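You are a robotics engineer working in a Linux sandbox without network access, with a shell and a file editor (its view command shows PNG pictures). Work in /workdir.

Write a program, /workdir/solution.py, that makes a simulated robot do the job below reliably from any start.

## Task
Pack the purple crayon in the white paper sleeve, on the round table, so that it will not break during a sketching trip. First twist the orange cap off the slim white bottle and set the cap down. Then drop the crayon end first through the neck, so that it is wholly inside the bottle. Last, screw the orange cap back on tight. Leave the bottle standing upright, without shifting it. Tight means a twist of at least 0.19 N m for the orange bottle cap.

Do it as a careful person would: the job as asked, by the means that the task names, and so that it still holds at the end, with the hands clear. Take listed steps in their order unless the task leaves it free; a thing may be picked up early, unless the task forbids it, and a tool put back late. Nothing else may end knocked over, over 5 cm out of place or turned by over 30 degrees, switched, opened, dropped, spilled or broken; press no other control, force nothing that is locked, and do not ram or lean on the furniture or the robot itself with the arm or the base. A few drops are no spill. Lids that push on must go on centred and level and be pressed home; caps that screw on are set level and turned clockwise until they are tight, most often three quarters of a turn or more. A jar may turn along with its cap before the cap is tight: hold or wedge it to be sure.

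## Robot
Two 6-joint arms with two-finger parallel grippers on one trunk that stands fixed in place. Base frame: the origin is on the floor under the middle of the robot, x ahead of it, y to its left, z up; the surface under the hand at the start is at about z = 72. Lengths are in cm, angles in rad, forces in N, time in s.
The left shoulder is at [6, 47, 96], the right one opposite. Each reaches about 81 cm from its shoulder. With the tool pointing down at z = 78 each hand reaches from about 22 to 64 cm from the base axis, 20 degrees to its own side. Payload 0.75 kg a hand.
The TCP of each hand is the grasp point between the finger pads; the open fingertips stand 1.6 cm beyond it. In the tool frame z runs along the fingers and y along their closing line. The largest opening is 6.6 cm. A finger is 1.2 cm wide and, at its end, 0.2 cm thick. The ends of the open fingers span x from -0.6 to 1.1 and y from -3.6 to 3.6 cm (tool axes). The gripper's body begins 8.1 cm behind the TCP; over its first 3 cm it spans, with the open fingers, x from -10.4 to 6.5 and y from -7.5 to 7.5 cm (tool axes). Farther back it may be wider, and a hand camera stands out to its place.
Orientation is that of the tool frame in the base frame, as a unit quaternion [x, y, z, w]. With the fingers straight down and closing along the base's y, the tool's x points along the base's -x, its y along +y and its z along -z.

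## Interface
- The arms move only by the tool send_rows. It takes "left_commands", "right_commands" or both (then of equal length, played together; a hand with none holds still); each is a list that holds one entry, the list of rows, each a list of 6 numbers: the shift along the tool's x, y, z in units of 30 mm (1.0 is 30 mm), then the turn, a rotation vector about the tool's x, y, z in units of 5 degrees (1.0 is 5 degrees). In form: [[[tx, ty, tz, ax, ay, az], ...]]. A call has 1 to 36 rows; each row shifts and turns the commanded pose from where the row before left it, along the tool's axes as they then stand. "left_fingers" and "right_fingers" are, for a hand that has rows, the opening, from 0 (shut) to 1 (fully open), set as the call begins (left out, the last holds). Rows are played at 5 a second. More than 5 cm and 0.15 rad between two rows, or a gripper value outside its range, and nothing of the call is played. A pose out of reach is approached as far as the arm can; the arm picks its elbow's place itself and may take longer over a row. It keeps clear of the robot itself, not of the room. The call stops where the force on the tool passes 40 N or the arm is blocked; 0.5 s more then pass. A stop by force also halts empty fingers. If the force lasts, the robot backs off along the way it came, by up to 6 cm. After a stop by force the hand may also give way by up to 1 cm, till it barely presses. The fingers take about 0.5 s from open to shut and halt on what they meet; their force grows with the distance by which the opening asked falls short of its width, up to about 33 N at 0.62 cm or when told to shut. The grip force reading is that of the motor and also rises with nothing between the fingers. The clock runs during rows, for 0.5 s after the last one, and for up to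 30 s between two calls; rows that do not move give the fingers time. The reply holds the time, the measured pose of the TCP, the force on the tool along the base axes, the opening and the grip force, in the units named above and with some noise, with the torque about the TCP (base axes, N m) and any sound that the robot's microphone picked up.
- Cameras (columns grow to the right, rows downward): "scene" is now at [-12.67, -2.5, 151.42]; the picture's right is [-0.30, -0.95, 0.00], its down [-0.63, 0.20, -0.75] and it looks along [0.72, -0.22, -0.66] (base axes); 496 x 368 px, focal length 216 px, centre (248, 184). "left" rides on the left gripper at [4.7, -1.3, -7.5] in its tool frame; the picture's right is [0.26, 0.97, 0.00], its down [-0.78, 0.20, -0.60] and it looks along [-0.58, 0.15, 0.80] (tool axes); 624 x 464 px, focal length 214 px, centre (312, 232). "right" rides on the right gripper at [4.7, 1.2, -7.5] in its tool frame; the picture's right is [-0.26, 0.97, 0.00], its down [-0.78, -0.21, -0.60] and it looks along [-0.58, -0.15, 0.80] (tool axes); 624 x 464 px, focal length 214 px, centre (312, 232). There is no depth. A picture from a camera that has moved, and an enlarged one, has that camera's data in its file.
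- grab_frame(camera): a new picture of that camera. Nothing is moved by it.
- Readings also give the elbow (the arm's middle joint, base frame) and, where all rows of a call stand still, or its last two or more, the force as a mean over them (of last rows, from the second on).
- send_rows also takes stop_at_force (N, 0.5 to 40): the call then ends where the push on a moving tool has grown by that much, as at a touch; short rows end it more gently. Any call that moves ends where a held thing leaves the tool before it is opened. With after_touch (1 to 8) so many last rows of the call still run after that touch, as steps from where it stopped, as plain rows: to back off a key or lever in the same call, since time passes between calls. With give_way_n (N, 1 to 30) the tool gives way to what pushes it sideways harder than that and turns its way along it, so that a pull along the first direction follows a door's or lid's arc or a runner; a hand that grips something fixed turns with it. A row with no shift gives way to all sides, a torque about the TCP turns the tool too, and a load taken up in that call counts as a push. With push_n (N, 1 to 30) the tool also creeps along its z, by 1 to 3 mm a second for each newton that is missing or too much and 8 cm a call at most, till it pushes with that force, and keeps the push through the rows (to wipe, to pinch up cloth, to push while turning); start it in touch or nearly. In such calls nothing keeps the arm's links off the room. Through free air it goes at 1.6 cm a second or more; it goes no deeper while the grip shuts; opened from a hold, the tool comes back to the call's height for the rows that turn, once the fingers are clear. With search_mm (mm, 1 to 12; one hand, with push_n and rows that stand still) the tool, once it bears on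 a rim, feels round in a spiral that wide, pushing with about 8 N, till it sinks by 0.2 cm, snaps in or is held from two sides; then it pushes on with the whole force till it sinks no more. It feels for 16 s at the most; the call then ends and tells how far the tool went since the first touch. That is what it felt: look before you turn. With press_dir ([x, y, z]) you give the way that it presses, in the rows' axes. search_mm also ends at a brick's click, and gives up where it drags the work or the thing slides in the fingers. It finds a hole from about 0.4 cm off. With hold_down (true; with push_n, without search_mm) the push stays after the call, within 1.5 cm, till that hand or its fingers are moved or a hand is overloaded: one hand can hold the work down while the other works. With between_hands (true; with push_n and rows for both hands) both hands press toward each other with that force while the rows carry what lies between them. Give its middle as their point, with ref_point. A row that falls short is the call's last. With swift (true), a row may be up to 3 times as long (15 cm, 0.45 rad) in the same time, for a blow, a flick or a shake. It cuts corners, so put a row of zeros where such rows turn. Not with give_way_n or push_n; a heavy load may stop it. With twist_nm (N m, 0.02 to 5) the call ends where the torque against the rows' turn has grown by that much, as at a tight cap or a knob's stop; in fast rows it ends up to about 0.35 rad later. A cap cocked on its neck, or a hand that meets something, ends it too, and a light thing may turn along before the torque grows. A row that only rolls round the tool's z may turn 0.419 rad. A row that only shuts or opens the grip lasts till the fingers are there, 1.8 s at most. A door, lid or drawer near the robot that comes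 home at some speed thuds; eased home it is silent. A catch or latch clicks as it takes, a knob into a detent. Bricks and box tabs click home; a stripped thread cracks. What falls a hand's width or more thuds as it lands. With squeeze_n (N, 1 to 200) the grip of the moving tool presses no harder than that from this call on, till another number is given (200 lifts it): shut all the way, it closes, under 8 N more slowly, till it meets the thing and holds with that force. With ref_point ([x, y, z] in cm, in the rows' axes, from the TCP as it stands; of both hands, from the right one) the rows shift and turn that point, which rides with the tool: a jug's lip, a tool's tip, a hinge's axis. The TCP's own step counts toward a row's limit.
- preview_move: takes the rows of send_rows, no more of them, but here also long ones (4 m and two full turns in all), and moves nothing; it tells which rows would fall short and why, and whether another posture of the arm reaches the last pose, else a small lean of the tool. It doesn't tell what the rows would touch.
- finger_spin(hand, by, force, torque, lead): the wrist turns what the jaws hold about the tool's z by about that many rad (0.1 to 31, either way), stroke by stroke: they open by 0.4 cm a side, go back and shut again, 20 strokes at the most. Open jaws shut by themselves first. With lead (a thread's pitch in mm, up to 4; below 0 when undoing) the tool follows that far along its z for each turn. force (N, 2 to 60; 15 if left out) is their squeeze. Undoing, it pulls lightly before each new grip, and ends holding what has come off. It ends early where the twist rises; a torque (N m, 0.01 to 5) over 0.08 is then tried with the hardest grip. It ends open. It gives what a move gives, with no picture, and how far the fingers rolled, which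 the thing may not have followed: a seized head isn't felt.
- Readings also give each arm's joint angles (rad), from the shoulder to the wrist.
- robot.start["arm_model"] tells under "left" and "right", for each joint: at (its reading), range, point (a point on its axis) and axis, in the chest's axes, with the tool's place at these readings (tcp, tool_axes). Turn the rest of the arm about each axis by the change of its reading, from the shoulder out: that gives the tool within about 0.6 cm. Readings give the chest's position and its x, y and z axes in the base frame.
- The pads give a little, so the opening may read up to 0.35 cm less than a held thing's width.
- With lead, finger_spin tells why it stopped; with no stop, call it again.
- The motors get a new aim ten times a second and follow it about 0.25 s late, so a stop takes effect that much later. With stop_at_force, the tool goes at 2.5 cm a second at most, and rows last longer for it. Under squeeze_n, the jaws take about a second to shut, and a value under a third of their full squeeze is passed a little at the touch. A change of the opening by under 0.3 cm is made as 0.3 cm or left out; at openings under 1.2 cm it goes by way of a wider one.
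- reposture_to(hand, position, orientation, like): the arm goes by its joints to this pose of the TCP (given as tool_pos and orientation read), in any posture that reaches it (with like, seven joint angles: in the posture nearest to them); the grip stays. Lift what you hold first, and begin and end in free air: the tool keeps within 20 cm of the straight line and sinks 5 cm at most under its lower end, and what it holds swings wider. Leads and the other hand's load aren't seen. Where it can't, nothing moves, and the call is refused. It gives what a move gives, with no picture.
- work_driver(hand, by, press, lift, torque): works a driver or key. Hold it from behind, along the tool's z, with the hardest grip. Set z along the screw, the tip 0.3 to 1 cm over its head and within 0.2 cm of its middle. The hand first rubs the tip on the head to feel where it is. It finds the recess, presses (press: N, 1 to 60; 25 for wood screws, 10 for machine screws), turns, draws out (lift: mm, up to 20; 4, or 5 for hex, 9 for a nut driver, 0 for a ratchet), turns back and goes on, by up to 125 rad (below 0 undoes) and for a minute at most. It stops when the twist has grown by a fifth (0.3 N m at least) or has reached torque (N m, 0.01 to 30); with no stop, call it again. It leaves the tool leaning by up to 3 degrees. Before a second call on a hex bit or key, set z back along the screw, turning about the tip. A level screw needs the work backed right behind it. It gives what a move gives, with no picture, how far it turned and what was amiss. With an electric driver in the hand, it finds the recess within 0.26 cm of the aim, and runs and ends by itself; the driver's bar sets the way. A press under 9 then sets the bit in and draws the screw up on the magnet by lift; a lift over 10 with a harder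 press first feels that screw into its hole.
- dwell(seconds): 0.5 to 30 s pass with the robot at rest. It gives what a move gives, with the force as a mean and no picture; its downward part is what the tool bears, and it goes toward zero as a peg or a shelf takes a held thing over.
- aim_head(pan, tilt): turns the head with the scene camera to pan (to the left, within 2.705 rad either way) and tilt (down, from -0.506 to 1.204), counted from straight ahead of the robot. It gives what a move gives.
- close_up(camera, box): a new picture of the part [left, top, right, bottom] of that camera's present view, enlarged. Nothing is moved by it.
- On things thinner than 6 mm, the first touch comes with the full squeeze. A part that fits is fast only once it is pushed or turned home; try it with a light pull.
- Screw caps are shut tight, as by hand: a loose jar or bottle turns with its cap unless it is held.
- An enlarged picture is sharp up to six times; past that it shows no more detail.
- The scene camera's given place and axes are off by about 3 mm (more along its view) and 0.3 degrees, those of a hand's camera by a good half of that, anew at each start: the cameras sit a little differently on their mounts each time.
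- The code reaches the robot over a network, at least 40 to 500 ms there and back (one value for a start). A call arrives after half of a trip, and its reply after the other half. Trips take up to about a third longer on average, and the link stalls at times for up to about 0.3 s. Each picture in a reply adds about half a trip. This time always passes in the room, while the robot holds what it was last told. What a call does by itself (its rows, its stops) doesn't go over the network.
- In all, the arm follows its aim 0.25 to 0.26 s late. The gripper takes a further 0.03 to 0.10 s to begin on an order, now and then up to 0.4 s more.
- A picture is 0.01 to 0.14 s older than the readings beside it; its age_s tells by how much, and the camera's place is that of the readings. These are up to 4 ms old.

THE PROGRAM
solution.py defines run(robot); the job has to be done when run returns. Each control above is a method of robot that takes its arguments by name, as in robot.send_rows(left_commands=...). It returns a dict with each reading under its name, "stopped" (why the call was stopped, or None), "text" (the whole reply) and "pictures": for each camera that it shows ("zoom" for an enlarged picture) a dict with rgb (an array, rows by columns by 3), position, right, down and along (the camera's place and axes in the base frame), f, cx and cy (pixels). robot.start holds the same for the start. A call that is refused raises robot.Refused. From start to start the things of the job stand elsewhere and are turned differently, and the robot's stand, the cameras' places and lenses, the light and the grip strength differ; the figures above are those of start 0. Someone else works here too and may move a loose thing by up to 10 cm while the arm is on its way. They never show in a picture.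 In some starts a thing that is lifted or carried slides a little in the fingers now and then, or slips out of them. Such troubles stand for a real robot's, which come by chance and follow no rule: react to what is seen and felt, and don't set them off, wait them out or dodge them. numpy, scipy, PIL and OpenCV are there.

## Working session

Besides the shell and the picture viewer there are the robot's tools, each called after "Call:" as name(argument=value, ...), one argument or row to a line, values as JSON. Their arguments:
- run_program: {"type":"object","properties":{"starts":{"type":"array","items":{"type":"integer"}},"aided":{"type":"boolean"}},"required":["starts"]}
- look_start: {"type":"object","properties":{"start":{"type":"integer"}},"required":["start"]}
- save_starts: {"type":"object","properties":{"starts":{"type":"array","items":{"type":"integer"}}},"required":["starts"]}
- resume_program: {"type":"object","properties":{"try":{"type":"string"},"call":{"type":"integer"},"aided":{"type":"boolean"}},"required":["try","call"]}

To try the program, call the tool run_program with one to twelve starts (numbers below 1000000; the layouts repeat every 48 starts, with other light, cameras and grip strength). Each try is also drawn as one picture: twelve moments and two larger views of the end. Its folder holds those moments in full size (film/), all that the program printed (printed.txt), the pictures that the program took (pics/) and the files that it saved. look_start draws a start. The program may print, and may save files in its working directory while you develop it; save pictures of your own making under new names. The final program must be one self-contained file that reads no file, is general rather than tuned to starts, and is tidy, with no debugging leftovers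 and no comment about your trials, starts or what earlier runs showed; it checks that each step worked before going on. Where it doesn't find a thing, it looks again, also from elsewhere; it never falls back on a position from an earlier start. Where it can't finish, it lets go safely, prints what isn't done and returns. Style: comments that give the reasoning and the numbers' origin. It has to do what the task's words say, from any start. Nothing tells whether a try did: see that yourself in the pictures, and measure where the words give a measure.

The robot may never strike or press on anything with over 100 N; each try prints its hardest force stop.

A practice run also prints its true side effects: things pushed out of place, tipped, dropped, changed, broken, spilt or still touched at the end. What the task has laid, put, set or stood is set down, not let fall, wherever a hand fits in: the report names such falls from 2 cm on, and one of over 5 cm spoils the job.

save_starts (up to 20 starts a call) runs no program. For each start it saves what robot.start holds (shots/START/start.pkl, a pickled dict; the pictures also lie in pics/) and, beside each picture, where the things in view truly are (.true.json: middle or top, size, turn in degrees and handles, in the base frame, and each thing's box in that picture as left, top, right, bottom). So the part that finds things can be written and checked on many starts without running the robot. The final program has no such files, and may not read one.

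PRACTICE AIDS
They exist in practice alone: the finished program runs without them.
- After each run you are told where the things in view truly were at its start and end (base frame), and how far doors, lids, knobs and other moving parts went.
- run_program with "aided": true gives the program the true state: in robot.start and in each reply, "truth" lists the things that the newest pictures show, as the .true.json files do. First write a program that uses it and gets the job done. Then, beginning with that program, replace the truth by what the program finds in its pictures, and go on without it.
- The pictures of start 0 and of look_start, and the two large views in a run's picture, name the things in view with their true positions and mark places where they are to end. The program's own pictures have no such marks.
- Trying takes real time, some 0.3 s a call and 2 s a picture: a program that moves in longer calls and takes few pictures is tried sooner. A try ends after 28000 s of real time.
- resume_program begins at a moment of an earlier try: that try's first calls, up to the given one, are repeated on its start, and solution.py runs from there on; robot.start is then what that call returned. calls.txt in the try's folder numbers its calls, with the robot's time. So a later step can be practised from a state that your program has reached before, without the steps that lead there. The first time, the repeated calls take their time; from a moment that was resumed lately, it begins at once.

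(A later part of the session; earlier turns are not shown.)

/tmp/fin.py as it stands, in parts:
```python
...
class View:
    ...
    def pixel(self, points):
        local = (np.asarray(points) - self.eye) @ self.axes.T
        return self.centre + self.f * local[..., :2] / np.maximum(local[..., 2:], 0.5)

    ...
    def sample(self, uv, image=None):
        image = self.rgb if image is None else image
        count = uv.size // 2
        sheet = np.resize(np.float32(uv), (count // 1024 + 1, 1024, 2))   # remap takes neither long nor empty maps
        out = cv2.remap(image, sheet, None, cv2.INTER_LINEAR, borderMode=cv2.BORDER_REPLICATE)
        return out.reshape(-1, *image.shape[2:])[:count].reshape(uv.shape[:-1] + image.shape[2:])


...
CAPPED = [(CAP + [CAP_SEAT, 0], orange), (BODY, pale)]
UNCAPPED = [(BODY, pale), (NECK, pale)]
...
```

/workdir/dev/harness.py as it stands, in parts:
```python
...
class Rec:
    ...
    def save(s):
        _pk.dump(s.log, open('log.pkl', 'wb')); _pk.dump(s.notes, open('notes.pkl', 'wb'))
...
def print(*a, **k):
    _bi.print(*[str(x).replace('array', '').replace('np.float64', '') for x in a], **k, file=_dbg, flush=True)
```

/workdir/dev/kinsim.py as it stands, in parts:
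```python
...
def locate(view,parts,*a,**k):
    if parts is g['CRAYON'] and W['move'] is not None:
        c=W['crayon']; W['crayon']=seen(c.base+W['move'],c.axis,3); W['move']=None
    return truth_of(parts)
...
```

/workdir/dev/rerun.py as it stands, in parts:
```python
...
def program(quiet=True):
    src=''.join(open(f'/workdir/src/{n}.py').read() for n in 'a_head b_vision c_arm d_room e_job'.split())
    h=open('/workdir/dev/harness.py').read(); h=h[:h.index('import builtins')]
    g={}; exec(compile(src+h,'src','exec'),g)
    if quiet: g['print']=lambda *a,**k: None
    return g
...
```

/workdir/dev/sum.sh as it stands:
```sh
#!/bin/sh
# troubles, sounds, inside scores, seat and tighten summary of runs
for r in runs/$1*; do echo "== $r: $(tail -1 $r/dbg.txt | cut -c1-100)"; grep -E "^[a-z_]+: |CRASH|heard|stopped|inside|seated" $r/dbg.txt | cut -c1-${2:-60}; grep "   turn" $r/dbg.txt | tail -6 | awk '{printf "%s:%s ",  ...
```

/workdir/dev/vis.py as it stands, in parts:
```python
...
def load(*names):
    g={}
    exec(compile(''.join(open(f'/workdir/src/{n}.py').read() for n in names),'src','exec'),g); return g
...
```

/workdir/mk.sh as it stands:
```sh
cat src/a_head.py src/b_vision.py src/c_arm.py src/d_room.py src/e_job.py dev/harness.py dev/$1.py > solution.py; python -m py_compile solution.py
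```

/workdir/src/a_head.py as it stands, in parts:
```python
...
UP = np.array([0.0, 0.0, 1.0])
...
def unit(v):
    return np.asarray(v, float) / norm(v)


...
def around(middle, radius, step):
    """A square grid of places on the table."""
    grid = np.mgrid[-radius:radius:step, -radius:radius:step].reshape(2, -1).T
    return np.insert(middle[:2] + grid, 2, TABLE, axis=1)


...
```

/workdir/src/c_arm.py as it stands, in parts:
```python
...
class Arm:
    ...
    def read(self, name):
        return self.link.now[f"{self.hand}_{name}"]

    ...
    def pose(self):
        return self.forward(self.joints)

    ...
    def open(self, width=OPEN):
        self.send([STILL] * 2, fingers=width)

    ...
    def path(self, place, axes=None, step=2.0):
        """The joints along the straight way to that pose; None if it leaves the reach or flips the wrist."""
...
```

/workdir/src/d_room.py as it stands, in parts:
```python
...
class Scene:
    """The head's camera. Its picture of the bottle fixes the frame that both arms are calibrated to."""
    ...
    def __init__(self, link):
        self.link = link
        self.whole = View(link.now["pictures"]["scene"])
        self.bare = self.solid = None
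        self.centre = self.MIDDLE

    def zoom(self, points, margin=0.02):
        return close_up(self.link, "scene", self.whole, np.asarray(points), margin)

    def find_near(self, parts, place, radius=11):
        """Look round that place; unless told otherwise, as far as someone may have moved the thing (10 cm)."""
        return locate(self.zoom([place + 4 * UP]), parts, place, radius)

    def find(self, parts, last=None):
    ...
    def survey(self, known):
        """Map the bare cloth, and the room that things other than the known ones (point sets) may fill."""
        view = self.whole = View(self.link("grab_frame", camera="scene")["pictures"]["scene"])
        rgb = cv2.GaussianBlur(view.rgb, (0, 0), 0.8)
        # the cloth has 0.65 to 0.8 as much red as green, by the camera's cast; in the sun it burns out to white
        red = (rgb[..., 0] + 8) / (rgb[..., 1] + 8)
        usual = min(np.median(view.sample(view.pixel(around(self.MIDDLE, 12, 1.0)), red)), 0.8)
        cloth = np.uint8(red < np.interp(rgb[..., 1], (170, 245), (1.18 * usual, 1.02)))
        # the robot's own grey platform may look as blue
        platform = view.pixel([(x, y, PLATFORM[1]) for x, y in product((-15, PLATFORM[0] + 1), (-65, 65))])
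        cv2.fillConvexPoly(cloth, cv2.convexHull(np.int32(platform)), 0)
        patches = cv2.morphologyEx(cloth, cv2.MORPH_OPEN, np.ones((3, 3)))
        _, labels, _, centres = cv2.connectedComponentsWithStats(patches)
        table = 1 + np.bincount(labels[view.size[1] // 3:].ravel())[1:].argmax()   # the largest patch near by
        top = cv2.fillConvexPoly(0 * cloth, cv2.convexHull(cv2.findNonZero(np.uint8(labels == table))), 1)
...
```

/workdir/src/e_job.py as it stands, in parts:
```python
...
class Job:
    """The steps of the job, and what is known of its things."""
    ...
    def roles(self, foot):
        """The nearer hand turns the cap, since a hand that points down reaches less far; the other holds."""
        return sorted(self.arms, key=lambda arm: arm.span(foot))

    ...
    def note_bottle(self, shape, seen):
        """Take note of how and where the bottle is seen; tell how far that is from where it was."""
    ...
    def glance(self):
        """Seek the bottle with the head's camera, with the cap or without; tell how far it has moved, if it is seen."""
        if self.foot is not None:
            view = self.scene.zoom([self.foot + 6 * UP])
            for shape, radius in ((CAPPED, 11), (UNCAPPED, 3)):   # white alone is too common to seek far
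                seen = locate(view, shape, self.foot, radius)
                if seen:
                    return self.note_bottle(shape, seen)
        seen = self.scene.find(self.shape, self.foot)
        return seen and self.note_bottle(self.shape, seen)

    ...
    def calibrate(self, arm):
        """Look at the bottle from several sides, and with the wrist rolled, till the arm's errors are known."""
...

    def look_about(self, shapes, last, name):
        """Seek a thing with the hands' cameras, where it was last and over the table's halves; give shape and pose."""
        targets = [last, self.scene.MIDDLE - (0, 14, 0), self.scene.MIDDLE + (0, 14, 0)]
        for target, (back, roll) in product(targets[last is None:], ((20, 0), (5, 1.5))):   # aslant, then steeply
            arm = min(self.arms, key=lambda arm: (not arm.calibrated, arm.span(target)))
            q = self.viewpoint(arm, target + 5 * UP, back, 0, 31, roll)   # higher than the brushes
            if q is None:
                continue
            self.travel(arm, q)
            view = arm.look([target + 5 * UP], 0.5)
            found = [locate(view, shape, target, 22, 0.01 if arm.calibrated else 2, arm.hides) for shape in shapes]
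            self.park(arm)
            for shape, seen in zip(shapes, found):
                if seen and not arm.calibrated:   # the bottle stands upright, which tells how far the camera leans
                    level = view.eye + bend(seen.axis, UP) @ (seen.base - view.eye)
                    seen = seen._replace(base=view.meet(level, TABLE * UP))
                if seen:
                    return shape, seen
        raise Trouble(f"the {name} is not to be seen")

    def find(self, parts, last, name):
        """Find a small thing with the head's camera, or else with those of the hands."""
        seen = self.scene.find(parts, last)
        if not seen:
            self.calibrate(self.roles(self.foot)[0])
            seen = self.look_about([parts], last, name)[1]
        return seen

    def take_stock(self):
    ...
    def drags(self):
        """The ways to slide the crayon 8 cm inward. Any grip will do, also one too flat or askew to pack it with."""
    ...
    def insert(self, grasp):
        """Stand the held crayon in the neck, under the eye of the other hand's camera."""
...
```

```bash
cd /workdir && sh dev/sum.sh 056 130; head -70 runs/056_start145/dbg.txt | cut -c1-200
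```

```text
== runs/056_start145: Not done: take the cap off and set it down; drop the crayon in; screw the cap on tight
uncap: no hand can get at the crayon
uncap: no hand can get at the crayon
uncap: no hand can get at the crayon
uncap: no hand can get at the crayon
uncap: no hand can get at the crayon

  travel right [ 0.46 -0.52  2.13  0.    1.54  0.  ] stops 2 1.2 [4. 4. 4. 4. 4.]
  travel left [-0.46 -0.52  2.13  0.    1.54  0.  ] stops 2 1.2 [4. 4. 4. 4. 4.]
    locate 2 (([ 38.07, -16.07,  72.  ]), ([0.49, 0.23]))
    locate 2 (([ 38.06, -16.07,  72.  ]), ([0.42, 0.26]))
    locate 2 (([17.9 , 12.72, 72.  ]), ([0.18, 0.02]))
    locate 2 (([ 38.06, -16.08,  72.  ]), ([0.47, 0.23]))
    locate 2 (([85.87, 24.56, 72.  ]), ([0.19, 0.02]))
    locate 2 None
  travel right [ 0.65 -0.08  1.82  0.01  1.13 -0.04] stops 2 1.2 [4. 4. 4. 4. 4.]
    locate 2 (([ 40.16, -15.51,  72.71]), ([1., 1.]))
    locate 2 (([ 39.83, -15.88,  74.  ]), ([0.87, 0.32]))
  travel right [ 0.46 -0.52  2.13  0.    1.54  0.  ] stops 2 1.2 [4. 4. 4. 4. 4.]
    locate 3 (([73.91,  4.93, 72.42]), ([0.56, 0.37, 0.5 ]))
    locate 3 (([73.93,  4.93, 72.42]), ([0.5 , 0.32, 0.6 ]))
    locate 3 (([64.08, 13.02, 72.42]), ([0.44, 0.54, 0.75]))
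uncap: no hand can get at the crayon
    locate 2 (([ 38.04, -16.08,  72.  ]), ([0.51, 0.24]))
    locate 2 (([ 38.04, -16.08,  72.  ]), ([0.26, 0.2 ]))
    locate 2 (([ 38.06, -16.09,  72.  ]), ([0.42, 0.21]))
    locate 2 (([ 38.06, -16.07,  72.  ]), ([0.47, 0.26]))
    locate 2 (([ 38.07, -16.07,  72.  ]), ([0.47, 0.26]))
    locate 2 (([17.91, 12.81, 72.  ]), ([0.22, 0.02]))
    locate 2 (([ 38.06, -16.08,  72.  ]), ([0.47, 0.22]))
    locate 2 (([86.  , 24.53, 72.  ]), ([0.16, 0.02]))
    locate 2 None
  travel right [ 0.72 -0.32  2.06  0.01  1.13 -0.05] stops 2 1.6 [4. 4. 4. 4. 4.]
    locate 2 (([ 40.16, -15.63,  73.13]), ([1., 1.]))
    locate 2 (([ 39.69, -16.03,  74.23]), ([0.92, 0.32]))
  travel right [ 0.46 -0.52  2.13  0.    1.54  0.  ] stops 2 1.6 [4. 4. 4. 4. 4.]
    locate 3 (([73.05,  4.83, 72.42]), ([0.7 , 0.47, 0.4 ]))
    locate 3 (([63.94,  5.37, 72.42]), ([0.44, 0.35, 0.67]))
    locate 3 (([63.2 ,  5.5 , 72.42]), ([0.62, 0.34, 0.67]))
    locate 3 (([64.04, 13.05, 72.42]), ([0.44, 0.54, 0.67]))
    locate 3 (([ 57.78, -51.17,  72.42]), ([0.  , 0.22, 0.62]))
    locate 3 (([ 74.87, -43.22,  72.42]), ([0.  , 0.26, 0.83]))
    locate 3 (([ 74.86, -43.23,  72.42]), ([0.  , 0.34, 0.8 ]))
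    locate 3 (([63.33,  5.55, 72.42]), ([0.5 , 0.37, 0.5 ]))
    locate 3 (([63.58, 12.88, 72.42]), ([0.38, 0.55, 0.5 ]))
    locate 3 (([72.73,  4.93, 72.42]), ([0.4 , 0.33, 0.8 ]))
    locate 3 (([72.78,  4.94, 72.42]), ([0.5 , 0.36, 0.5 ]))
    locate 3 (([64.29, 13.08, 72.42]), ([0.62, 0.52, 0.67]))
uncap: no hand can get at the crayon
    locate 2 (([ 38.07, -16.07,  72.  ]), ([0.45, 0.28]))
    locate 2 (([ 38.08, -16.08,  72.  ]), ([0.24, 0.26]))
    locate 2 (([ 38.06, -16.07,  72.  ]), ([0.5 , 0.25]))
    locate 2 (([ 38.07, -16.06,  72.  ]), ([0.44, 0.26]))
    locate 2 (([ 38.07, -16.07,  72.  ]), ([0.49, 0.25]))
    locate 2 (([17.94, 12.76, 72.  ]), ([0.2 , 0.02]))
    locate 2 (([ 38.06, -16.07,  72.  ]), ([0.44, 0.22]))
    locate 2 (([85.82, 24.51, 72.  ]), ([0.19, 0.02]))
    locate 2 None
  travel right [ 0.72 -0.32  2.06  0.01  1.13 -0.05] stops 2 1.6 [4. 4. 4. 4. 4.]
    locate 2 (([ 40.22, -15.6 ,  73.13]), ([1., 1.]))
    locate 2 (([ 39.74, -16.01,  74.23]), ([0.92, 0.37]))
  travel right [ 0.46 -0.52  2.13  0.    1.54  0.  ] stops 2 1.6 [4. 4. 4. 4. 4.]
    locate 3 (([64.95,  4.87, 72.42]), ([0.33, 0.5 , 0.8 ]))
    locate 3 (([73.91,  5.01, 72.42]), ([0.44, 0.38, 0.75]))
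    locate 3 (([63.88,  5.42, 72.42]), ([0.56, 0.37, 0.71]))
    locate 3 (([71.6 , 14.81, 72.42]), ([0.7 , 0.5 , 0.67]))
uncap: no hand can get at the crayon
    locate 2 (([ 38.08, -16.07,  72.  ]), ([0.4 , 0.27]))
    locate 2 (([ 38.07, -16.07,  72.  ]), ([0.25, 0.22]))
    locate 2 (([ 38.06, -16.07,  72.  ]), ([0.52, 0.22]))
    locate 2 (([ 38.06, -16.07,  72.  ]), ([0.47, 0.26]))
    locate 2 (([ 38.06, -16.07,  72.  ]), ([0.47, 0.26]))
    locate 2 (([17.92, 12.8 , 72.  ]), ([0.22, 0.05]))
    locate 2 (([ 38.06, -16.07,  72.  ]), ([0.44, 0.22]))
    locate 2 (([85.87, 24.56, 72.  ]), ([0.19, 0.02]))
    locate 2 None
  travel right [ 0.72 -0.32  2.06  0.01  1.13 -0.05] stops 2 1.6 [4. 4. 4. 4. 4.]
```

```bash
cd /workdir && python - <<'EOF'
p='src/e_job.py'; s=open(p).read()
old=s[s.index("        if self.foot is not None:\n            view = self.scene.zoom([self.foot + 6 * UP])"):s.index("        seen = self.scene.find(self.shape, self.foot)")]
new='''        for shape, radius in ((CAPPED, 11), (UNCAPPED, 3)):   # white alone is too common to seek far
            seen = self.foot is not None and self.scene.find_near(shape, self.foot, radius)
            if seen:
                return self.note_bottle(shape, seen)
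'''
s=s.replace(old,new)
open(p,'w').write(s)
p='src/d_room.py'; s=open(p).read()
s=s.replace('''        self.centre = self.MIDDLE

''','''        self.centre = self.MIDDLE
        self.patch = self.whole.pixel(around(self.MIDDLE, 12, 1.0))   # pixels that show cloth for the most part
        # where even that is burnt out to white, the camera would find things that are not there
        self.dazzled = np.median(self.whole.sample(self.patch).min(1)) > 235

''')
s=s.replace('''        return locate(self.zoom([place + 4 * UP]), parts, place, radius)
''','''        return None if self.dazzled else locate(self.zoom([place + 5 * UP]), parts, place, radius)
''')
s=s.replace('''        if seen:
            return seen
        for shift in''','''        if seen or self.dazzled:
            return seen
        for shift in''')
s=s.replace("np.median(view.sample(view.pixel(around(self.MIDDLE, 12, 1.0)), red))","np.median(view.sample(self.patch, red))")
open(p,'w').write(s)
EOF
sh mk.sh full; awk 'length>120' src/*.py | grep -v '# dbg$'; python - <<'EOF'
import sys; sys.path.insert(0,'/workdir/dev')
from rerun import *
import glob
g=program(); r=[]
for d in glob.glob('/workdir/shots/*'):
    class R: start=pickle.load(open(d+'/start.pkl','rb'))
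    sc=g['Scene'](g['Link'](R())); r.append(np.median(sc.whole.sample(sc.patch).min(1)))
print(np.sort(r)[-6:])
EOF
```

```text
[148.58 152.52 158.55 180.47 193.35 213.02]
```

Call:
run_program(
  starts=[145],
  aided=true,
)

```text
start 145: the program ran to its end; ended at 297 s after 224 calls; force stops 0; side effects: none; picture: runs/057_start145/film.png
truly, at the start (base frame, cm): empty varnish bottle middle [38.5, -16.3, 79.5], turned 172.0 degrees; crayon middle [53.0, -12.5, 72.4], turned -70.0 degrees; orange bottle cap middle [38.5, -16.3, 86.6], turned 172.0 degrees; white bottle cap middle [33.5, -43.6, 73.1], turned -135.0 degrees; water tub middle [43.3, -62.5, 78.2], turned -153.0 degrees; paint tube middle [58.1, -52.1, 72.7], turned 130.0 degrees; tube cap middle [61.8, -49.0, 73.1], turned 130.0 degrees; narrow white paintbrush middle [65.7, 7.6, 79.2], turned -157.0 degrees
truly, at the end (base frame, cm): empty varnish bottle middle [38.7, -16.2, 79.5], turned 174.0 degrees; orange bottle cap middle [38.7, -16.2, 86.6], turned 20.0 degrees; white bottle cap middle [33.5, -43.6, 73.1], turned -135.0 degrees; water tub middle [43.3, -62.5, 78.2], turned -153.0 degrees
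truly, parts that move: charcoal box tray slides from 0 (shut) to 82 (open) mm: 0 at the start, 0 to 0 on the way, 0 at the end
```

```bash
cd /workdir && sh dev/sum.sh 057 130; grep -E "locate|truth|==" runs/057_start145/dbg.txt | cut -c1-170
```

```text
== runs/057_start145: Done.
    inside [0.38 0.33 0.31 0.31 0.35]
  #142 send_rows None ['heard: thud']
    inside [0.9  0.98 1.   0.94 0.77]
#185 seated 13.57 right t 244.5 pos [ 38.18 -15.58  87.54] F [2.7, 4.1, 3.0] M [0.13, -0.16, -0.05] w 2.94 31.6 q [0.791, 0.414, 0
3.90:0.10 4.20:0.12 4.50:0.31 4.58:0.35 4.66:0.33 4.74:0.44 
    locate 2 (([ 40.18, -15.5 ,  72.7 ]), ([1., 1.]))
    locate 2 (([ 39.86, -15.86,  73.96]), ([0.87, 0.29]))
    locate 3 (([50.9 , -7.88, 72.42]), ([0.67, 1.  , 1.  ]))
    locate 3 (([50.69, -7.85, 72.42]), ([0.8 , 1.  , 0.75]))
   truth [('empty ', [38.5, -16.3, 79.5], 170.0, 0), ('orange', [38.5, -16.3, 86.6], 170.0, 0), ('crayon', [53.0, -12.5, 72.4], -70.0, 0)]
   truth [('empty ', [38.5, -16.4, 79.7], 170.0, 1), ('orange', [38.5, -16.3, 86.8], 170.0, 1)]
   truth [('empty ', [38.4, -16.3, 79.5], 176.0, 1), ('orange', [38.3, -16.2, 86.7], -156.0, 1)]
   truth [('empty ', [38.4, -16.3, 79.5], 176.0, 0), ('orange', [38.5, -16.3, 86.9], -70.0, 0)]
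   truth [('empty ', [38.4, -16.3, 79.5], 176.0, 0), ('orange', [38.4, -16.4, 87.9], -70.0, 0)]
    locate 2 (([ 37.94, -15.8 ,  72.  ]), ([0., 1.]))
    locate 2 (([ 37.93, -15.8 ,  72.  ]), ([1.  , 0.75]))
   truth [('empty ', [38.4, -16.3, 79.5], 176.0, 0), ('orange', [47.9, -29.5, 73.2], -92.0, 0), ('crayon', [53.0, -12.5, 72.4], -70.0, 0)]
== done take the cap off and set it down
    locate 2 (([ 37.9 , -15.86,  72.  ]), ([0.03, 1.  ]))
    locate 2 (([ 37.9 , -15.85,  72.  ]), ([1.  , 0.69]))
    locate 2 (([ 37.89, -15.84,  72.  ]), ([0.03, 1.  ]))
    locate 2 (([ 37.89, -15.83,  72.  ]), ([1., 1.]))
    locate 1 (([ 47.48, -29.18,  72.  ]), ([1.]))
    locate 3 (([50.66, -7.88, 72.42]), ([0.5, 1. , 1. ]))
    locate 3 (([50.67, -7.93, 72.29]), ([1.  , 0.99, 1.  ]))
    locate 3 (([50.7 , -7.98, 72.28]), ([1.  , 0.99, 0.93]))
   truth [('empty ', [38.4, -16.3, 79.5], 176.0, 0), ('orange', [47.9, -29.5, 73.2], -92.0, 0), ('crayon', [53.4, -12.4, 72.4], -70.0, 35)]
   truth [('empty ', [38.4, -16.3, 79.5], 176.0, 0), ('orange', [47.9, -29.5, 73.2], -92.0, 0), ('crayon', [38.7, -16.3, 95.7], 146.0, 90)]
   truth [('empty ', [38.4, -16.3, 79.5], 176.0, 0), ('orange', [47.9, -29.5, 73.2], -92.0, 0), ('crayon', [38.4, -16.1, 93.0], 119.0, 90)]
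   truth [('empty ', [38.4, -16.3, 79.5], 176.0, 0), ('orange', [47.9, -29.5, 73.2], -92.0, 0), ('crayon', [38.2, -16.2, 90.0], 92.0, 90)]
   truth [('empty ', [38.4, -16.3, 79.5], 176.0, 0), ('orange', [47.9, -29.5, 73.2], -92.0, 0), ('crayon', [38.2, -16.2, 88.5], 86.0, 90)]
    locate 2 (([ 37.93, -15.82,  72.  ]), ([0., 1.]))
    locate 2 (([ 37.92, -15.82,  72.  ]), ([1.  , 0.78]))
== done drop the crayon in
    locate 2 (([ 37.91, -15.82,  72.  ]), ([0., 1.]))
    locate 2 (([ 37.91, -15.82,  72.  ]), ([1.  , 0.64]))
    locate 1 (([ 47.44, -29.18,  72.  ]), ([1.]))
   truth [('empty ', [38.5, -16.3, 79.6], 175.0, 0), ('orange', [47.9, -29.5, 73.2], -92.0, 0)]
    locate 1 (([ 47.38, -29.3 ,  71.94]), ([1.]))
    locate 1 (([ 47.32, -29.32,  71.87]), ([0.86]))
   truth [('empty ', [38.6, -16.3, 79.7], 175.0, 0), ('orange', [47.8, -29.5, 73.3], -93.0, 2)]
   truth [('empty ', [38.6, -16.3, 79.7], 175.0, 0), ('orange', [36.9, -18.0, 92.1], -72.0, 2), ('crayon', [38.4, -16.2, 77.2], 128.0, 90)]
   truth [('empty ', [38.6, -16.3, 79.7], 175.0, 0), ('orange', [38.5, -16.4, 88.9], -71.0, 3)]
   truth [('empty ', [38.8, -16.2, 79.5], 175.0, 1), ('orange', [38.7, -16.1, 86.9], -71.0, 1)]
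   truth [('empty ', [38.7, -16.3, 79.6], 174.0, 0), ('orange', [38.6, -16.2, 86.7], 19.0, 0)]
    locate 2 (([ 38.13, -15.81,  72.  ]), ([1., 1.]))
    locate 2 (([ 38.13, -15.81,  72.  ]), ([0.95, 0.  ]))
   truth [('empty ', [38.7, -16.2, 79.5], 174.0, 0), ('orange', [38.7, -16.2, 86.6], 20.0, 0)]
== done screw the cap on tight
    locate 2 (([ 38.12, -15.78,  72.  ]), ([1., 1.]))
    locate 2 (([ 38.12, -15.78,  72.  ]), ([0.95, 0.18]))
   truth [('empty ', [38.7, -16.2, 79.5], 174.0, 0), ('orange', [38.7, -16.2, 86.6], 20.0, 0)]
```

```bash
cd /workdir && python - <<'EOF'
p='src/e_job.py'; s=open(p).read()
s=s.replace('''            self.calibrate(self.roles(self.foot)[0])
            seen = self.look_about([parts], last, name)[1]
''','''            self.calibrate(self.roles(self.foot)[0])
            behind = self.foot + 7 * unit((self.foot - self.scene.whole.eye) * [1, 1, 0])   # hidden from the head
            seen = self.look_about([parts], behind if last is None else last, name)[1]
''')
s=s.replace('''    def look_about(self, shapes, last, name):
        """Seek a thing with the hands' cameras, where it was last and over the table's halves; give shape and pose."""
        targets = [last, self.scene.MIDDLE - (0, 14, 0), self.scene.MIDDLE + (0, 14, 0)]
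        for target, (back, roll) in product(targets[last is None:], ((20, 0), (5, 1.5))):   # aslant, then steeply
''','''    def look_about(self, shapes, place, name):
        """Seek a thing with the hands' cameras, at that place and over the table's halves; give shape and pose."""
        targets = [p for p in (place, self.scene.MIDDLE - (0, 14, 0), self.scene.MIDDLE + (0, 14, 0)) if p is not None]
        for target, (back, roll) in product(targets, ((20, 0), (5, 1.5))):   # aslant, then steeply
''')
open(p,'w').write(s)
EOF
cat > dev/drawin.py <<'EOF'

_choices, _draw = Job.choices, Job.draw_in; _done = [0]
def _c(self):
    if _done[0]: return _choices(self)
    return self.drags()
def _d(self, grasp):
    _draw(self, grasp); _done[0] = 1
Job.choices, Job.draw_in = _c, _d
_run = run
def run(robot):
    robot=Rec(robot)
    try: _run(robot)
    finally: robot.save()
EOF
cat > dev/blind.py <<'EOF'

_init = Scene.__init__
def _i(self, link):
    _init(self, link); self.dazzled = True
Scene.__init__ = _i
_run = run
def run(robot):
    robot=Rec(robot)
    try: _run(robot)
    finally: robot.save()
EOF
sh mk.sh drawin; awk 'length>120' src/*.py | grep -v '# dbg$'; cp -r src old/src_0850
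```

```text
(no output)
```

Call:
run_program(
  starts=[117,60],
  aided=true,
)

```text
start 117: the program ran to its end; ended at 348 s after 273 calls; force stops 0; side effects: none; picture: runs/058_start117/film.png
truly, at the start (base frame, cm): empty varnish bottle middle [47.9, -16.8, 79.5], turned 144.0 degrees; crayon middle [56.6, -4.6, 72.4], turned -154.0 degrees; orange bottle cap middle [47.9, -16.8, 86.6], turned 144.0 degrees; white bottle cap middle [30.0, -40.0, 73.1], turned -135.0 degrees; narrow white paintbrush middle [62.2, 11.1, 79.2], turned -157.0 degrees; black round paintbrush middle [67.0, 8.5, 84.4], turned -153.0 degrees; capped round paintbrush middle [68.4, 10.0, 85.7], turned -147.0 degrees; wide white paintbrush middle [65.2, 11.2, 79.3], turned -138.0 degrees
truly, at the end (base frame, cm): empty varnish bottle middle [47.9, -16.6, 79.5], turned 147.0 degrees; crayon middle [47.7, -16.7, 77.0], turned 18.0 degrees; white bottle cap middle [30.0, -40.0, 73.1], turned -135.0 degrees; orange bottle cap middle [47.9, -16.6, 86.6], turned -1.0 degrees; water tub middle [39.7, -59.0, 78.2], turned -153.0 degrees
truly, parts that move: charcoal box tray slides from 0 (shut) to 82 (open) mm: 0 at the start, 0 to 0 on the way, 0 at the end

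start 60: the program ran to its end; ended at 337 s after 225 calls; force stops 0; side effects: none; picture: runs/058_start60/film.png
truly, at the start (base frame, cm): empty varnish bottle middle [37.6, -6.2, 79.5], turned -153.0 degrees; crayon middle [51.1, -4.6, 72.4], turned -75.0 degrees; orange bottle cap middle [37.6, -6.2, 86.6], turned -153.0 degrees; white bottle cap middle [30.0, -40.0, 73.1], turned -135.0 degrees; narrow white paintbrush middle [62.2, 11.1, 79.2], turned -157.0 degrees; wide orange flat paintbrush middle [65.4, 18.1, 83.9], turned -107.0 degrees
truly, at the end (base frame, cm): empty varnish bottle middle [38.0, -6.4, 79.5], turned -152.0 degrees; crayon middle [38.2, -6.3, 77.0], turned -147.0 degrees; white bottle cap middle [30.0, -40.0, 73.1], turned -135.0 degrees; water tub middle [39.7, -59.0, 78.2], turned -153.0 degrees; orange bottle cap middle [38.0, -6.4, 86.6], turned 58.0 degrees
```

```bash
cd /workdir && ls && ls runs | tail -8 && wc -l src/*.py && cat mk.sh final.sh
```

```text
__pycache__
dev
final.sh
lay.py
m.png
m2.png
m_010_start17.png
m_010_start19.png
mk.sh
mont.py
old
pics
runs
shots
solution.py
src
start0
046_start97
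047_start145
047_start69
048_start145
056_start145
057_start145
058_start117
058_start60
  109 src/a_head.py
  302 src/b_vision.py
  355 src/c_arm.py
   79 src/d_room.py
  813 src/e_job.py
 1658 total
cat src/a_head.py src/b_vision.py src/c_arm.py src/d_room.py src/e_job.py dev/harness.py dev/$1.py > solution.py; python -m py_compile solution.py
cat src/a_head.py src/b_vision.py src/c_arm.py src/d_room.py src/e_job.py | grep -v '# dbg$' > ${1:-solution.py}; python -m py_compile ${1:-solution.py}
```

```bash
cd /workdir && sh dev/sum.sh 058 130 | grep -v "heard: thud"; grep "draw in" runs/058*/dbg.txt
```

```text
== runs/058_start117: Done.
    inside [0.9  0.98 1.   0.92 0.73]
#207 seated 13.58 right t 254.4 pos [ 46.8  -14.32  87.52] F [-2.3, -1.0, 1.5] M [-0.05, 0.29, 0.01] w 2.94 31.0 q [0.677, 0.656, 
3.90:0.12 4.20:0.10 4.50:0.22 4.58:0.31 4.66:0.32 4.74:0.38 
== runs/058_start60: Done.
    inside [0.79 0.92 0.92 0.81 0.69]
#190 seated 13.63 right t 283.0 pos [37.51 -5.75 87.77] F [1.7, 4.3, 7.0] M [-0.29, -0.04, 0.02] w 2.97 33.1 q [0.906, 0.681, 0.0,
3.60:0.04 3.90:0.07 4.20:0.09 4.50:0.23 4.58:0.36 4.66:0.41 
runs/058_start117/dbg.txt:draw in right 4.225 -42 -20 5.0 [-7.73  2.06  0.  ]
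runs/058_start60/dbg.txt:draw in right 0.75 36 0 5.0 [-7.23 -3.43  0.  ]
```

```bash
cd /workdir && cat src/a_head.py src/b_vision.py
```

```text
"""Pack the purple crayon in the slim white bottle: cap off, crayon in, cap on tight.

One hand holds the bottle from the side while the other turns the cap from above, with its last
joint alone. Both hands have to reach the bottle for that, since it turns along unless it is held.
Where they do not, the bottle is carried to the nearest place where they do, and put back last.

The arms are soft and their readings are off by degrees, while the cap has only 0.2 cm of play on
the neck. So each arm first learns its errors by looking at the bottle, its commands allow for sag
and friction, and every close fit is measured with a hand's camera. Bottle, cap and crayon are
round about one axis, so one outline fit finds them all.

Each step begins by clearing the hands and looking anew; one that goes wrong is simply begun again.
Lengths are in cm, forces in N, torques in N m, angles in rad unless they are said to be degrees.
"""
from collections import namedtuple
from functools import cache
from itertools import product

import cv2
import numpy as np
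from scipy.optimize import least_squares
from scipy.spatial import cKDTree
from scipy.spatial.distance import cdist
from scipy.spatial.transform import Rotation

norm = np.linalg.norm
UP = np.array([0.0, 0.0, 1.0])
TABLE = 72.0   # the table's height, from the task
PLATFORM = (18, 82)   # x and z of the front edge of the robot's own platform, measured in pictures

# The things' profiles as (length along the axis, radius), measured in enlarged pictures.
BODY = np.array([(0, 1.35), (0.15, 1.5), (12.2, 1.5), (13.2, 1.1)])
NECK = np.array([(13.2, 1.1), (15.0, 1.1)])
CAP = np.array([(0, 1.55), (2.3, 1.55), (2.4, 1.45)])
BUTT = np.array([(0, 0.4), (0.5, 0.4)])
SLEEVE = np.array([(0.5, 0.425), (7.45, 0.425)])
POINT = np.array([(7.45, 0.4), (7.8, 0.4), (9.2, 0.16)])
CAP_SEAT, RIM = 13.4, 15.0   # the tight cap's lower edge and the neck's rim, over the bottle's foot
BOTTLE_WIDTH, CAP_WIDTH = 3.0, 3.1
CRAYON_LENGTH, CRAYON_RADIUS = 9.2, 0.42


# ---------------------------------------------------------------- geometry

def unit(v):
    return np.asarray(v, float) / norm(v)


def turn(rotvec):
    return cv2.Rodrigues(np.asarray(rotvec, float))[0]


def rotvec(matrix):
    return Rotation.from_matrix(matrix).as_rotvec()


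def about_z(a):
    return np.array([[np.cos(a), -np.sin(a), 0], [np.sin(a), np.cos(a), 0], [0, 0, 1]])


def about_y(a):
    return np.array([[np.cos(a), 0, np.sin(a)], [0, 1, 0], [-np.sin(a), 0, np.cos(a)]])


def frame(z, x):
    """Axes (as columns) with z as given and x as near to the given one as can be."""
    z = unit(z)
    x = unit(x - z * np.dot(x, z))
    return np.column_stack([x, np.cross(z, x), z])


def square_to(axis):
    """Two unit vectors square to the axis and to each other."""
    return frame(axis, np.eye(3)[np.argmin(np.abs(axis))]).T[:2]


def bend(a, b):
    """The smallest rotation that takes direction a to direction b."""
    cross = np.cross(unit(a), unit(b))
    return turn(cross / max(norm(cross), 1e-9) * np.arctan2(norm(cross), unit(a) @ unit(b)))


def degrees_between(a, b):
    return np.degrees(np.arccos(np.clip(unit(a) @ unit(b), -1, 1)))


def around(middle, radius, step):
    """A square grid of places on the table."""
    grid = np.mgrid[-radius:radius:step, -radius:radius:step].reshape(2, -1).T
    return np.insert(middle[:2] + grid, 2, TABLE, axis=1)


def rings(base, axis, profile, count=72):
    """Points on the surface that a profile sweeps about its axis."""
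    phi = np.arange(count) * 2 * np.pi / count
    circle = np.column_stack([np.cos(phi), np.sin(phi)]) @ square_to(axis)
    return np.vstack([base + s * axis + r * circle for s, r in profile])


def bottle_points(foot):
    return rings(foot, UP, [(0, 1.5), (16, 1.5)], 8)


def crayon_ends(base, axis):
    return base + np.outer([0, CRAYON_LENGTH], axis)


def crayon_middle(crayon):
    return crayon.base + crayon.axis * CRAYON_LENGTH / 2


# ---------------------------------------------------------------- pictures

# A fitted pose; for each part, the share of its outline that lies on an edge; the pose's covariance.
Seen = namedtuple("Seen", "base axis share doubt")


class View:
    """A picture with its pinhole camera."""

    def __init__(self, picture):
        self.rgb = np.asarray(picture["rgb"], np.float32)
        self.eye = np.asarray(picture["position"], float)
        self.axes = np.array([picture["right"], picture["down"], picture["along"]], float)
        self.f = picture["f"]
        self.centre = np.array([picture["cx"], picture["cy"]]) - 0.5   # pixel centres are whole numbers
        self.size = np.array(self.rgb.shape[1::-1])
        self.given = None   # of a hand's camera: the joints, and its place and axes before any correction

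    def pixel(self, points):
        local = (np.asarray(points) - self.eye) @ self.axes.T
        return self.centre + self.f * local[..., :2] / np.maximum(local[..., 2:], 0.5)

    def ray(self, uv):
        flat = (np.asarray(uv) - self.centre) / self.f
        return np.concatenate([flat, np.ones_like(flat[..., :1])], -1) @ self.axes

    def meet(self, points, place, normal=UP):
        """Where the lines of sight through these points meet the plane through that place."""
        sight = points - self.eye
        return self.eye + sight * ((place - self.eye) @ normal / (sight @ normal))[..., None]

    def between(self, points, count=120):
        """Places along the way from each of these points to the camera."""
        return points[:, None] + np.linspace(0, 1, count)[:, None] * (self.eye - points)[:, None]

    def scale(self, point):
        """Pixels per cm at that point."""
        return self.f / max((point - self.eye) @ self.axes[2], 0.5)

    def holds(self, uv, margin=0):
        return np.all((uv >= margin) & (uv <= self.size - 1 - margin), -1)

    def sample(self, uv, image=None):
        image = self.rgb if image is None else image
        count = uv.size // 2
        sheet = np.resize(np.float32(uv), (count // 1024 + 1, 1024, 2))   # remap takes neither long nor empty maps
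        out = cv2.remap(image, sheet, None, cv2.INTER_LINEAR, borderMode=cv2.BORDER_REPLICATE)
        return out.reshape(-1, *image.shape[2:])[:count].reshape(uv.shape[:-1] + image.shape[2:])


# Colours are ratios of channels, so that sun and shade look alike; the added numbers tame the grain
# in the dark. Each is high on its thing and low on the blue cloth.

def pale(rgb):
    r, g, b = np.moveaxis(rgb, -1, 0)
    return np.minimum((r + 8) / (0.6 * g + 0.4 * b + 8), 1.1)


def orange(rgb):
    r, g, b = np.moveaxis(rgb, -1, 0)
    return np.clip((np.minimum(r, 2.0 * g) - b) / (r + 25), 0, 0.7)


def purple(rgb):
    r, g, b = np.moveaxis(rgb, -1, 0)
    return np.clip(np.minimum(r - 0.9 * g, b - np.maximum(g, 0.6 * r)) / (g + 30), -0.1, 0.3)


# A thing is a list of parts (profile, colour); the part that tells it from others comes first.
CAPPED = [(CAP + [CAP_SEAT, 0], orange), (BODY, pale)]
UNCAPPED = [(BODY, pale), (NECK, pale)]
LOOSE_CAP = [(CAP, orange)]
CRAYON = [(POINT, purple), (SLEEVE, pale), (BUTT, purple)]


def outline(view, base, axis, parts, hidden):
    """Points on the visible outline, 5 pixels apart: places, outward normals in the picture, part numbers.

    hidden(view, points), if given, tells which points something else covers.
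    """
    found = []
    for number, (profile, _) in enumerate(parts):
        points = rings(base, axis, profile)
        hull = cv2.convexHull(view.pixel(points).astype(np.float32), returnPoints=False)[:, 0]
        points = points[np.append(hull, hull[0])]
        side = np.diff(view.pixel(points), axis=0)
        length = np.maximum(norm(side, axis=1), 1e-6)
        ends = np.append(0, np.cumsum(length))
        at = np.linspace(0, ends[-1], min(int(ends[-1] / 5) + 1, 400), endpoint=False)
        i = np.searchsorted(ends, at, side="right") - 1
        share = (at - ends[i]) / length[i]
        depth = np.maximum((points - view.eye) @ view.axes[2], 0.5)
        share = share * depth[i] / (share * depth[i] + (1 - share) * depth[i + 1])   # undo the perspective
        place = points[i] + share[:, None] * (points[i + 1] - points[i])
        normal = np.column_stack([side[i, 1], -side[i, 0]]) / length[i, None]
        seen = view.holds(view.pixel(place), 4)
        if hidden is not None:
            seen &= ~hidden(view, place)
        # the thing's other parts cover a point where its line of sight passes through them
        sight = view.between(place, 150) - base
        height = sight @ axis
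        radius = norm(sight - height[..., None] * axis, axis=-1)
        for other, (shape, _) in enumerate(parts):
            if other != number:
                seen &= ~np.any(radius < np.interp(height, *shape.T, left=-1, right=-1) + 0.04, 1)
        found.append((place[seen], normal[seen], np.full(seen.sum(), number)))
    return [np.concatenate(column) for column in zip(*found)]


def find_edges(view, uv, normal, look, reach):
    """Along each normal: how far out the thing's colour ends, how clear that edge is, the colour inside it."""
    steps = np.arange(-int(reach) - 5, int(reach) + 6)
    tangent = normal[:, ::-1] * [-1, 1]
    strip = np.mean([view.sample(uv[:, None] + steps[:, None] * normal[:, None] + k * tangent[:, None])
                     for k in (-1.5, -0.5, 0.5, 1.5)], 0)
    inner = (strip[:, 2:-8] + strip[:, 3:-7]) / 2   # 2 to 3 pixels to either side, clear of the edge's blur
    outer = (strip[:, 7:-3] + strip[:, 8:-2]) / 2
    contrast = look(inner) - look(outer)
    if look is pale:
        # against the fingers or burnt-out cloth, white stands out by its brightness alone
        step = np.abs(np.log((inner.mean(-1) + 8) / (outer.mean(-1) + 8)))
        contrast = np.maximum(contrast, np.minimum(0.25 * step, 0.13) * (pale(inner) > 0.92))
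    slope = norm(strip[:, 6:-4] - strip[:, 4:-6], axis=-1)
    rows = np.arange(len(uv))
    score = np.maximum(contrast, 0) * np.sqrt(slope)
    best = np.argmax(score * (1 - 0.3 * (steps[5:-5] / max(reach, 1)) ** 2), 1)   # of like edges, the nearer
    # to a fraction of a pixel: the middle of the step from the inner to the outer colour
    change = (inner - outer)[rows, best]
    near = strip[rows[:, None], best[:, None] + np.arange(2, 9)]
    fall = np.maximum(-np.diff(np.einsum("nkc,nc->nk", near, change), axis=1), 0) ** 2 + 1e-9
    offset = steps[5:-5][best] + fall @ np.arange(-2.5, 3) / fall.sum(1)
    return offset, contrast[rows, best], inner[rows, best]


def fit(view, base, axis, parts, reach=0.6, free=(2.0, 2.0, 0.1), hidden=None):
    """Refine a thing's pose on its outline; None if too little of that is in sight.

    reach is how far (cm) edges are sought at first; it shrinks from round to round. free is how
    far the given pose may be wrong: sideways, in height and in direction.
    """
    base0, axis0 = base, axis
    prior = np.diag(1 / np.square([free[0], free[0], free[1], free[2], free[2]]))
    pixels = reach * view.scale(base + axis * np.mean([p[:, 0].mean() for p, _ in parts]))
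    for reach in np.maximum(pixels * np.array([1, 0.7, 0.4, 0.2, 0.1, 0.05]), 3):
        place, normal, part = outline(view, base, axis, parts, hidden)
        if len(place) < 10:
            return None
        uv = view.pixel(place)
        offset, weight = np.zeros((2, len(place)))
        for number, (_, look) in enumerate(parts):
            mine = part == number
            if mine.any():
                offset[mine], contrast, colour = find_edges(view, uv[mine], normal[mine], look, reach)
                bright = (colour[:, 0] > 0.4 * np.median(colour[:, 0])) | (look is purple)   # not a black finger
                weight[mine] = np.clip((contrast - 0.03) / 0.12, 0, 1) * bright
        across = square_to(axis)
        moves = [np.broadcast_to(e, place.shape) for e in np.eye(3)]
        moves += [np.outer((place - base) @ axis, e) - np.outer((place - base) @ e, axis) for e in across]
        jac = np.column_stack([np.sum((view.pixel(place + 1e-3 * m) - uv) * normal, 1) / 1e-3 for m in moves])
        back = np.append(base0 - base, across @ (axis0 - axis))
        step = np.zeros(5)
        # least squares, with an edge good to 2 pixels, and stray edges counting less and less
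        for width in np.geomspace(reach, max(reach / 6, 0.7), 8):
            w = weight / (1 + ((offset - jac @ step) / width) ** 2) ** 2
            info = jac.T @ (w[:, None] * jac) / 4 + prior
            step = np.linalg.solve(info, jac.T @ (w * offset) / 4 + prior @ back)
        base, axis = base + step[:3], unit(axis + step[3:] @ across)
    good = (weight > 0.3) & (np.abs(offset - jac @ step) < 1.5)
    share = np.array([good[part == k].mean() if np.any(part == k) else 0 for k in range(len(parts))])
    return Seen(base, axis, share, np.linalg.inv(info))


def snap(view, base, axis, parts, swing, hidden):
    """A first pose for the fit, where the camera may point wrong by that swing and be rolled by 0.1."""
    place, normal, part = outline(view, base, axis, parts, hidden)
    if len(place) < 10:
        return base, axis
    thin = slice(None, None, len(place) // 120 + 1)
    place, normal, part = place[thin], normal[thin], part[thin]
    middle = place.mean(0)
    blur = max(1.5, 0.2 * min(p[:, 1].max() for p, _ in parts) * view.scale(middle))
    slopes = []
    for _, look in parts:
        smooth = cv2.GaussianBlur(look(view.rgb).astype(np.float32), (0, 0), blur)
        slopes.append(np.dstack(np.gradient(smooth)[::-1]) * blur * 2.5)   # so scaled, an edge reads its contrast
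    along = unit(middle - view.eye)
    grid = np.arange(-swing, swing + 1e-6, max(blur / view.f, swing / 25))
    pairs = np.stack(np.meshgrid(grid, grid), -1).reshape(-1, 2)
    best = (-np.inf, None)
    for roll in np.linspace(-0.1, 0.1, 7):
        turns = Rotation.from_rotvec(pairs @ square_to(along) + roll * along).as_matrix()
        uv = view.pixel(view.eye + np.einsum("kij,nj->kni", turns, place - view.eye))
        score = np.zeros(len(turns))
        for number, slope in enumerate(slopes):
            mine = part == number
            if mine.any():
                edge = -np.sum(view.sample(uv[:, mine], slope) * normal[mine], -1)
                score += np.sum(np.clip(edge, -0.05, 0.2) * view.holds(uv[:, mine]), 1)
        score *= 1 - 0.1 * np.sum(pairs ** 2, 1) / swing ** 2
        if score.max() > best[0]:
            best = score.max(), turns[score.argmax()]
    return view.eye + best[1] @ (base - view.eye), best[1] @ axis


def stripes(view, parts, bases, axes):
    """For many poses at once: how much more each part has its colour than what lies to both its sides."""
    side = np.cross(axes, bases - view.eye)
    side /= norm(side, axis=1, keepdims=True)
    scores = []
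    for profile, look in parts:
        image = look(view.rgb).astype(np.float32)
        s = np.linspace(profile[0, 0] + 0.1, profile[-1, 0] - 0.1, 7)
        middle = bases[:, None] + s[:, None] * axes[:, None]
        out = np.interp(s, *profile.T)[:, None] * side[:, None]
        core = view.sample(view.pixel(middle), image)
        halves = [np.minimum(core, view.sample(view.pixel(middle + 0.5 * k * out), image))
                  - view.sample(view.pixel(middle + k * (1.2 * out + 0.35 * side[:, None])), image) for k in (-1, 1)]
        scores.append(np.clip(np.minimum(*halves), -0.1, 0.3).mean(1))
    return np.mean(scores, 0)


def search(view, parts, middle, radius, count):
    """The likeliest poses on the table round that place, 3 cm apart at least. The crayon lies, the rest stand."""
    lying = parts is CRAYON
    axes = [about_z(yaw)[:, 0] for yaw in np.radians(np.arange(0, 360, 3))] if lying else [UP]
    found = []
    for profile, look in [part for part in parts if part[1] is parts[0][1]]:
        # only poses that put the part's middle on a pixel of its colour are tried
        along = profile[:, 0].mean()
        seeds = around(middle, radius, 0.25) + (CRAYON_RADIUS if lying else along) * UP
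        seeds = seeds[view.holds(view.pixel(seeds))]
        column, row = view.pixel(seeds).round().astype(int).T
        seeds = seeds[look(view.rgb[row, column]) > (0.8 if look is pale else 0.12)]
        found += [np.hstack([seeds - along * axis, np.broadcast_to(axis, seeds.shape)]) for axis in axes]
    poses = np.vstack(found)
    if not len(poses):
        return []
    score = stripes(view, parts, poses[:, :3], poses[:, 3:])
    best = []
    while len(best) < count and score.max() > 0.05:
        pose = poses[score.argmax()]
        best.append((pose[:3], pose[3:]))
        score[norm(poses[:, :3] - pose[:3], axis=1) < 3] = 0
    return best


def locate(view, parts, middle, radius, rise=0.01, hidden=None):
    """The thing's pose on the table near that place, or None where no outline there bears it out.

    rise is how far the camera's height may be wrong.
    """
    lying = parts is CRAYON
    fits = [fit(view, base, axis, parts, 0.4 if lying else 1.2, (1.5, rise, 0.1 if lying else 0.03), hidden)
            for base, axis in search(view, parts, middle, radius, 2)]
    seen = max(filter(None, fits), key=lambda seen: seen.share.mean(), default=None)
    print('    locate', len(parts), seen and (seen.base.round(2), seen.share.round(2)))  # dbg
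    # the loose cap has only one part, and paint tubes share its colour: more of its outline has to fit
    if seen is None or seen.share.mean() < (0.72 if parts is LOOSE_CAP else 0.55) or seen.share[0] < 0.35:
        return None
    if lying:
        butt, tip = view.meet(crayon_ends(seen.base, seen.axis), seen.base)   # it lies level
        seen = seen._replace(base=butt, axis=unit(tip - butt))
    return seen


def locate_held(view, ends, pivot, hidden):
    """The hanging crayon's ends, as far as one picture tells; it may have slid, or swivelled about the pivot."""
    axis = unit(ends[1] - ends[0])
    facing = frame(axis, pivot - view.eye)[:, 0]
    slide, aside, swivel = np.mgrid[-3:3.1:0.15, -1.2:1.3:0.12, -0.6:0.61:0.03].reshape(3, -1, 1)
    spins = Rotation.from_rotvec(swivel * facing)
    bases = pivot + spins.apply(ends[0] - pivot + slide * axis + aside * np.cross(axis, facing))
    axes = spins.apply(axis)
    change = norm(np.hstack([slide, 2 * aside, 5 * swivel]), axis=1)
    best = np.argmax(stripes(view, CRAYON, bases, axes) - 0.01 * change)   # of like poses, the least changed
    seen = fit(view, bases[best], axes[best], CRAYON, 0.25, (0.3, 0.3, 0.05), hidden)
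    print('    held', np.hstack([slide, aside, swivel])[best].round(2), seen and seen.share.round(2))  # dbg
    if seen is None or seen.share.sum() < 1.0 and seen.share[1] < 0.55:
        return None
    # where neither end shows (one in the neck, one in a glare), nothing speaks for a slide
    back = (ends[0] - seen.base) @ seen.axis * (seen.share[::2].max() < 0.45)
    return crayon_ends(seen.base + back * seen.axis, seen.axis)


def crayon_inside(view, foot):
    """Whether a look down the neck shows the crayon's upper end: a faint circle of its width in the dark."""
    top = foot + (CRAYON_LENGTH - 0.5) * UP
    shade = cv2.GaussianBlur(np.log(view.rgb.mean(2) + 8), (0, 0), 1.5)
    slope = np.dstack(np.gradient(shade)[::-1])
    grid = np.mgrid[-1.2:1.2:0.025, -1.2:1.2:0.025, 0:1].reshape(3, -1).T
    middles = view.pixel(top + grid[norm(grid, axis=1) < 1.2])
    phi = np.arange(48) * np.pi / 24
    outward = np.column_stack([np.cos(phi), np.sin(phi)])
    scores = []
    for radius in np.arange(0.36, 0.44, 0.02) * view.scale(top):
        edge = view.sample(middles[:, None] + radius * outward, slope)
        across, along = np.sum(edge * outward, -1), np.sum(edge * outward[:, ::-1] * [-1, 1], -1)
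        scores.append(np.mean((np.abs(across) > 3 * np.abs(along)) & (np.abs(across) > 0.015), 1).max())
    print('    inside', np.round(scores, 2))  # dbg
    return max(scores) > 0.62   # grain and the neck's own, wider rings fit about half of such a circle at most
```

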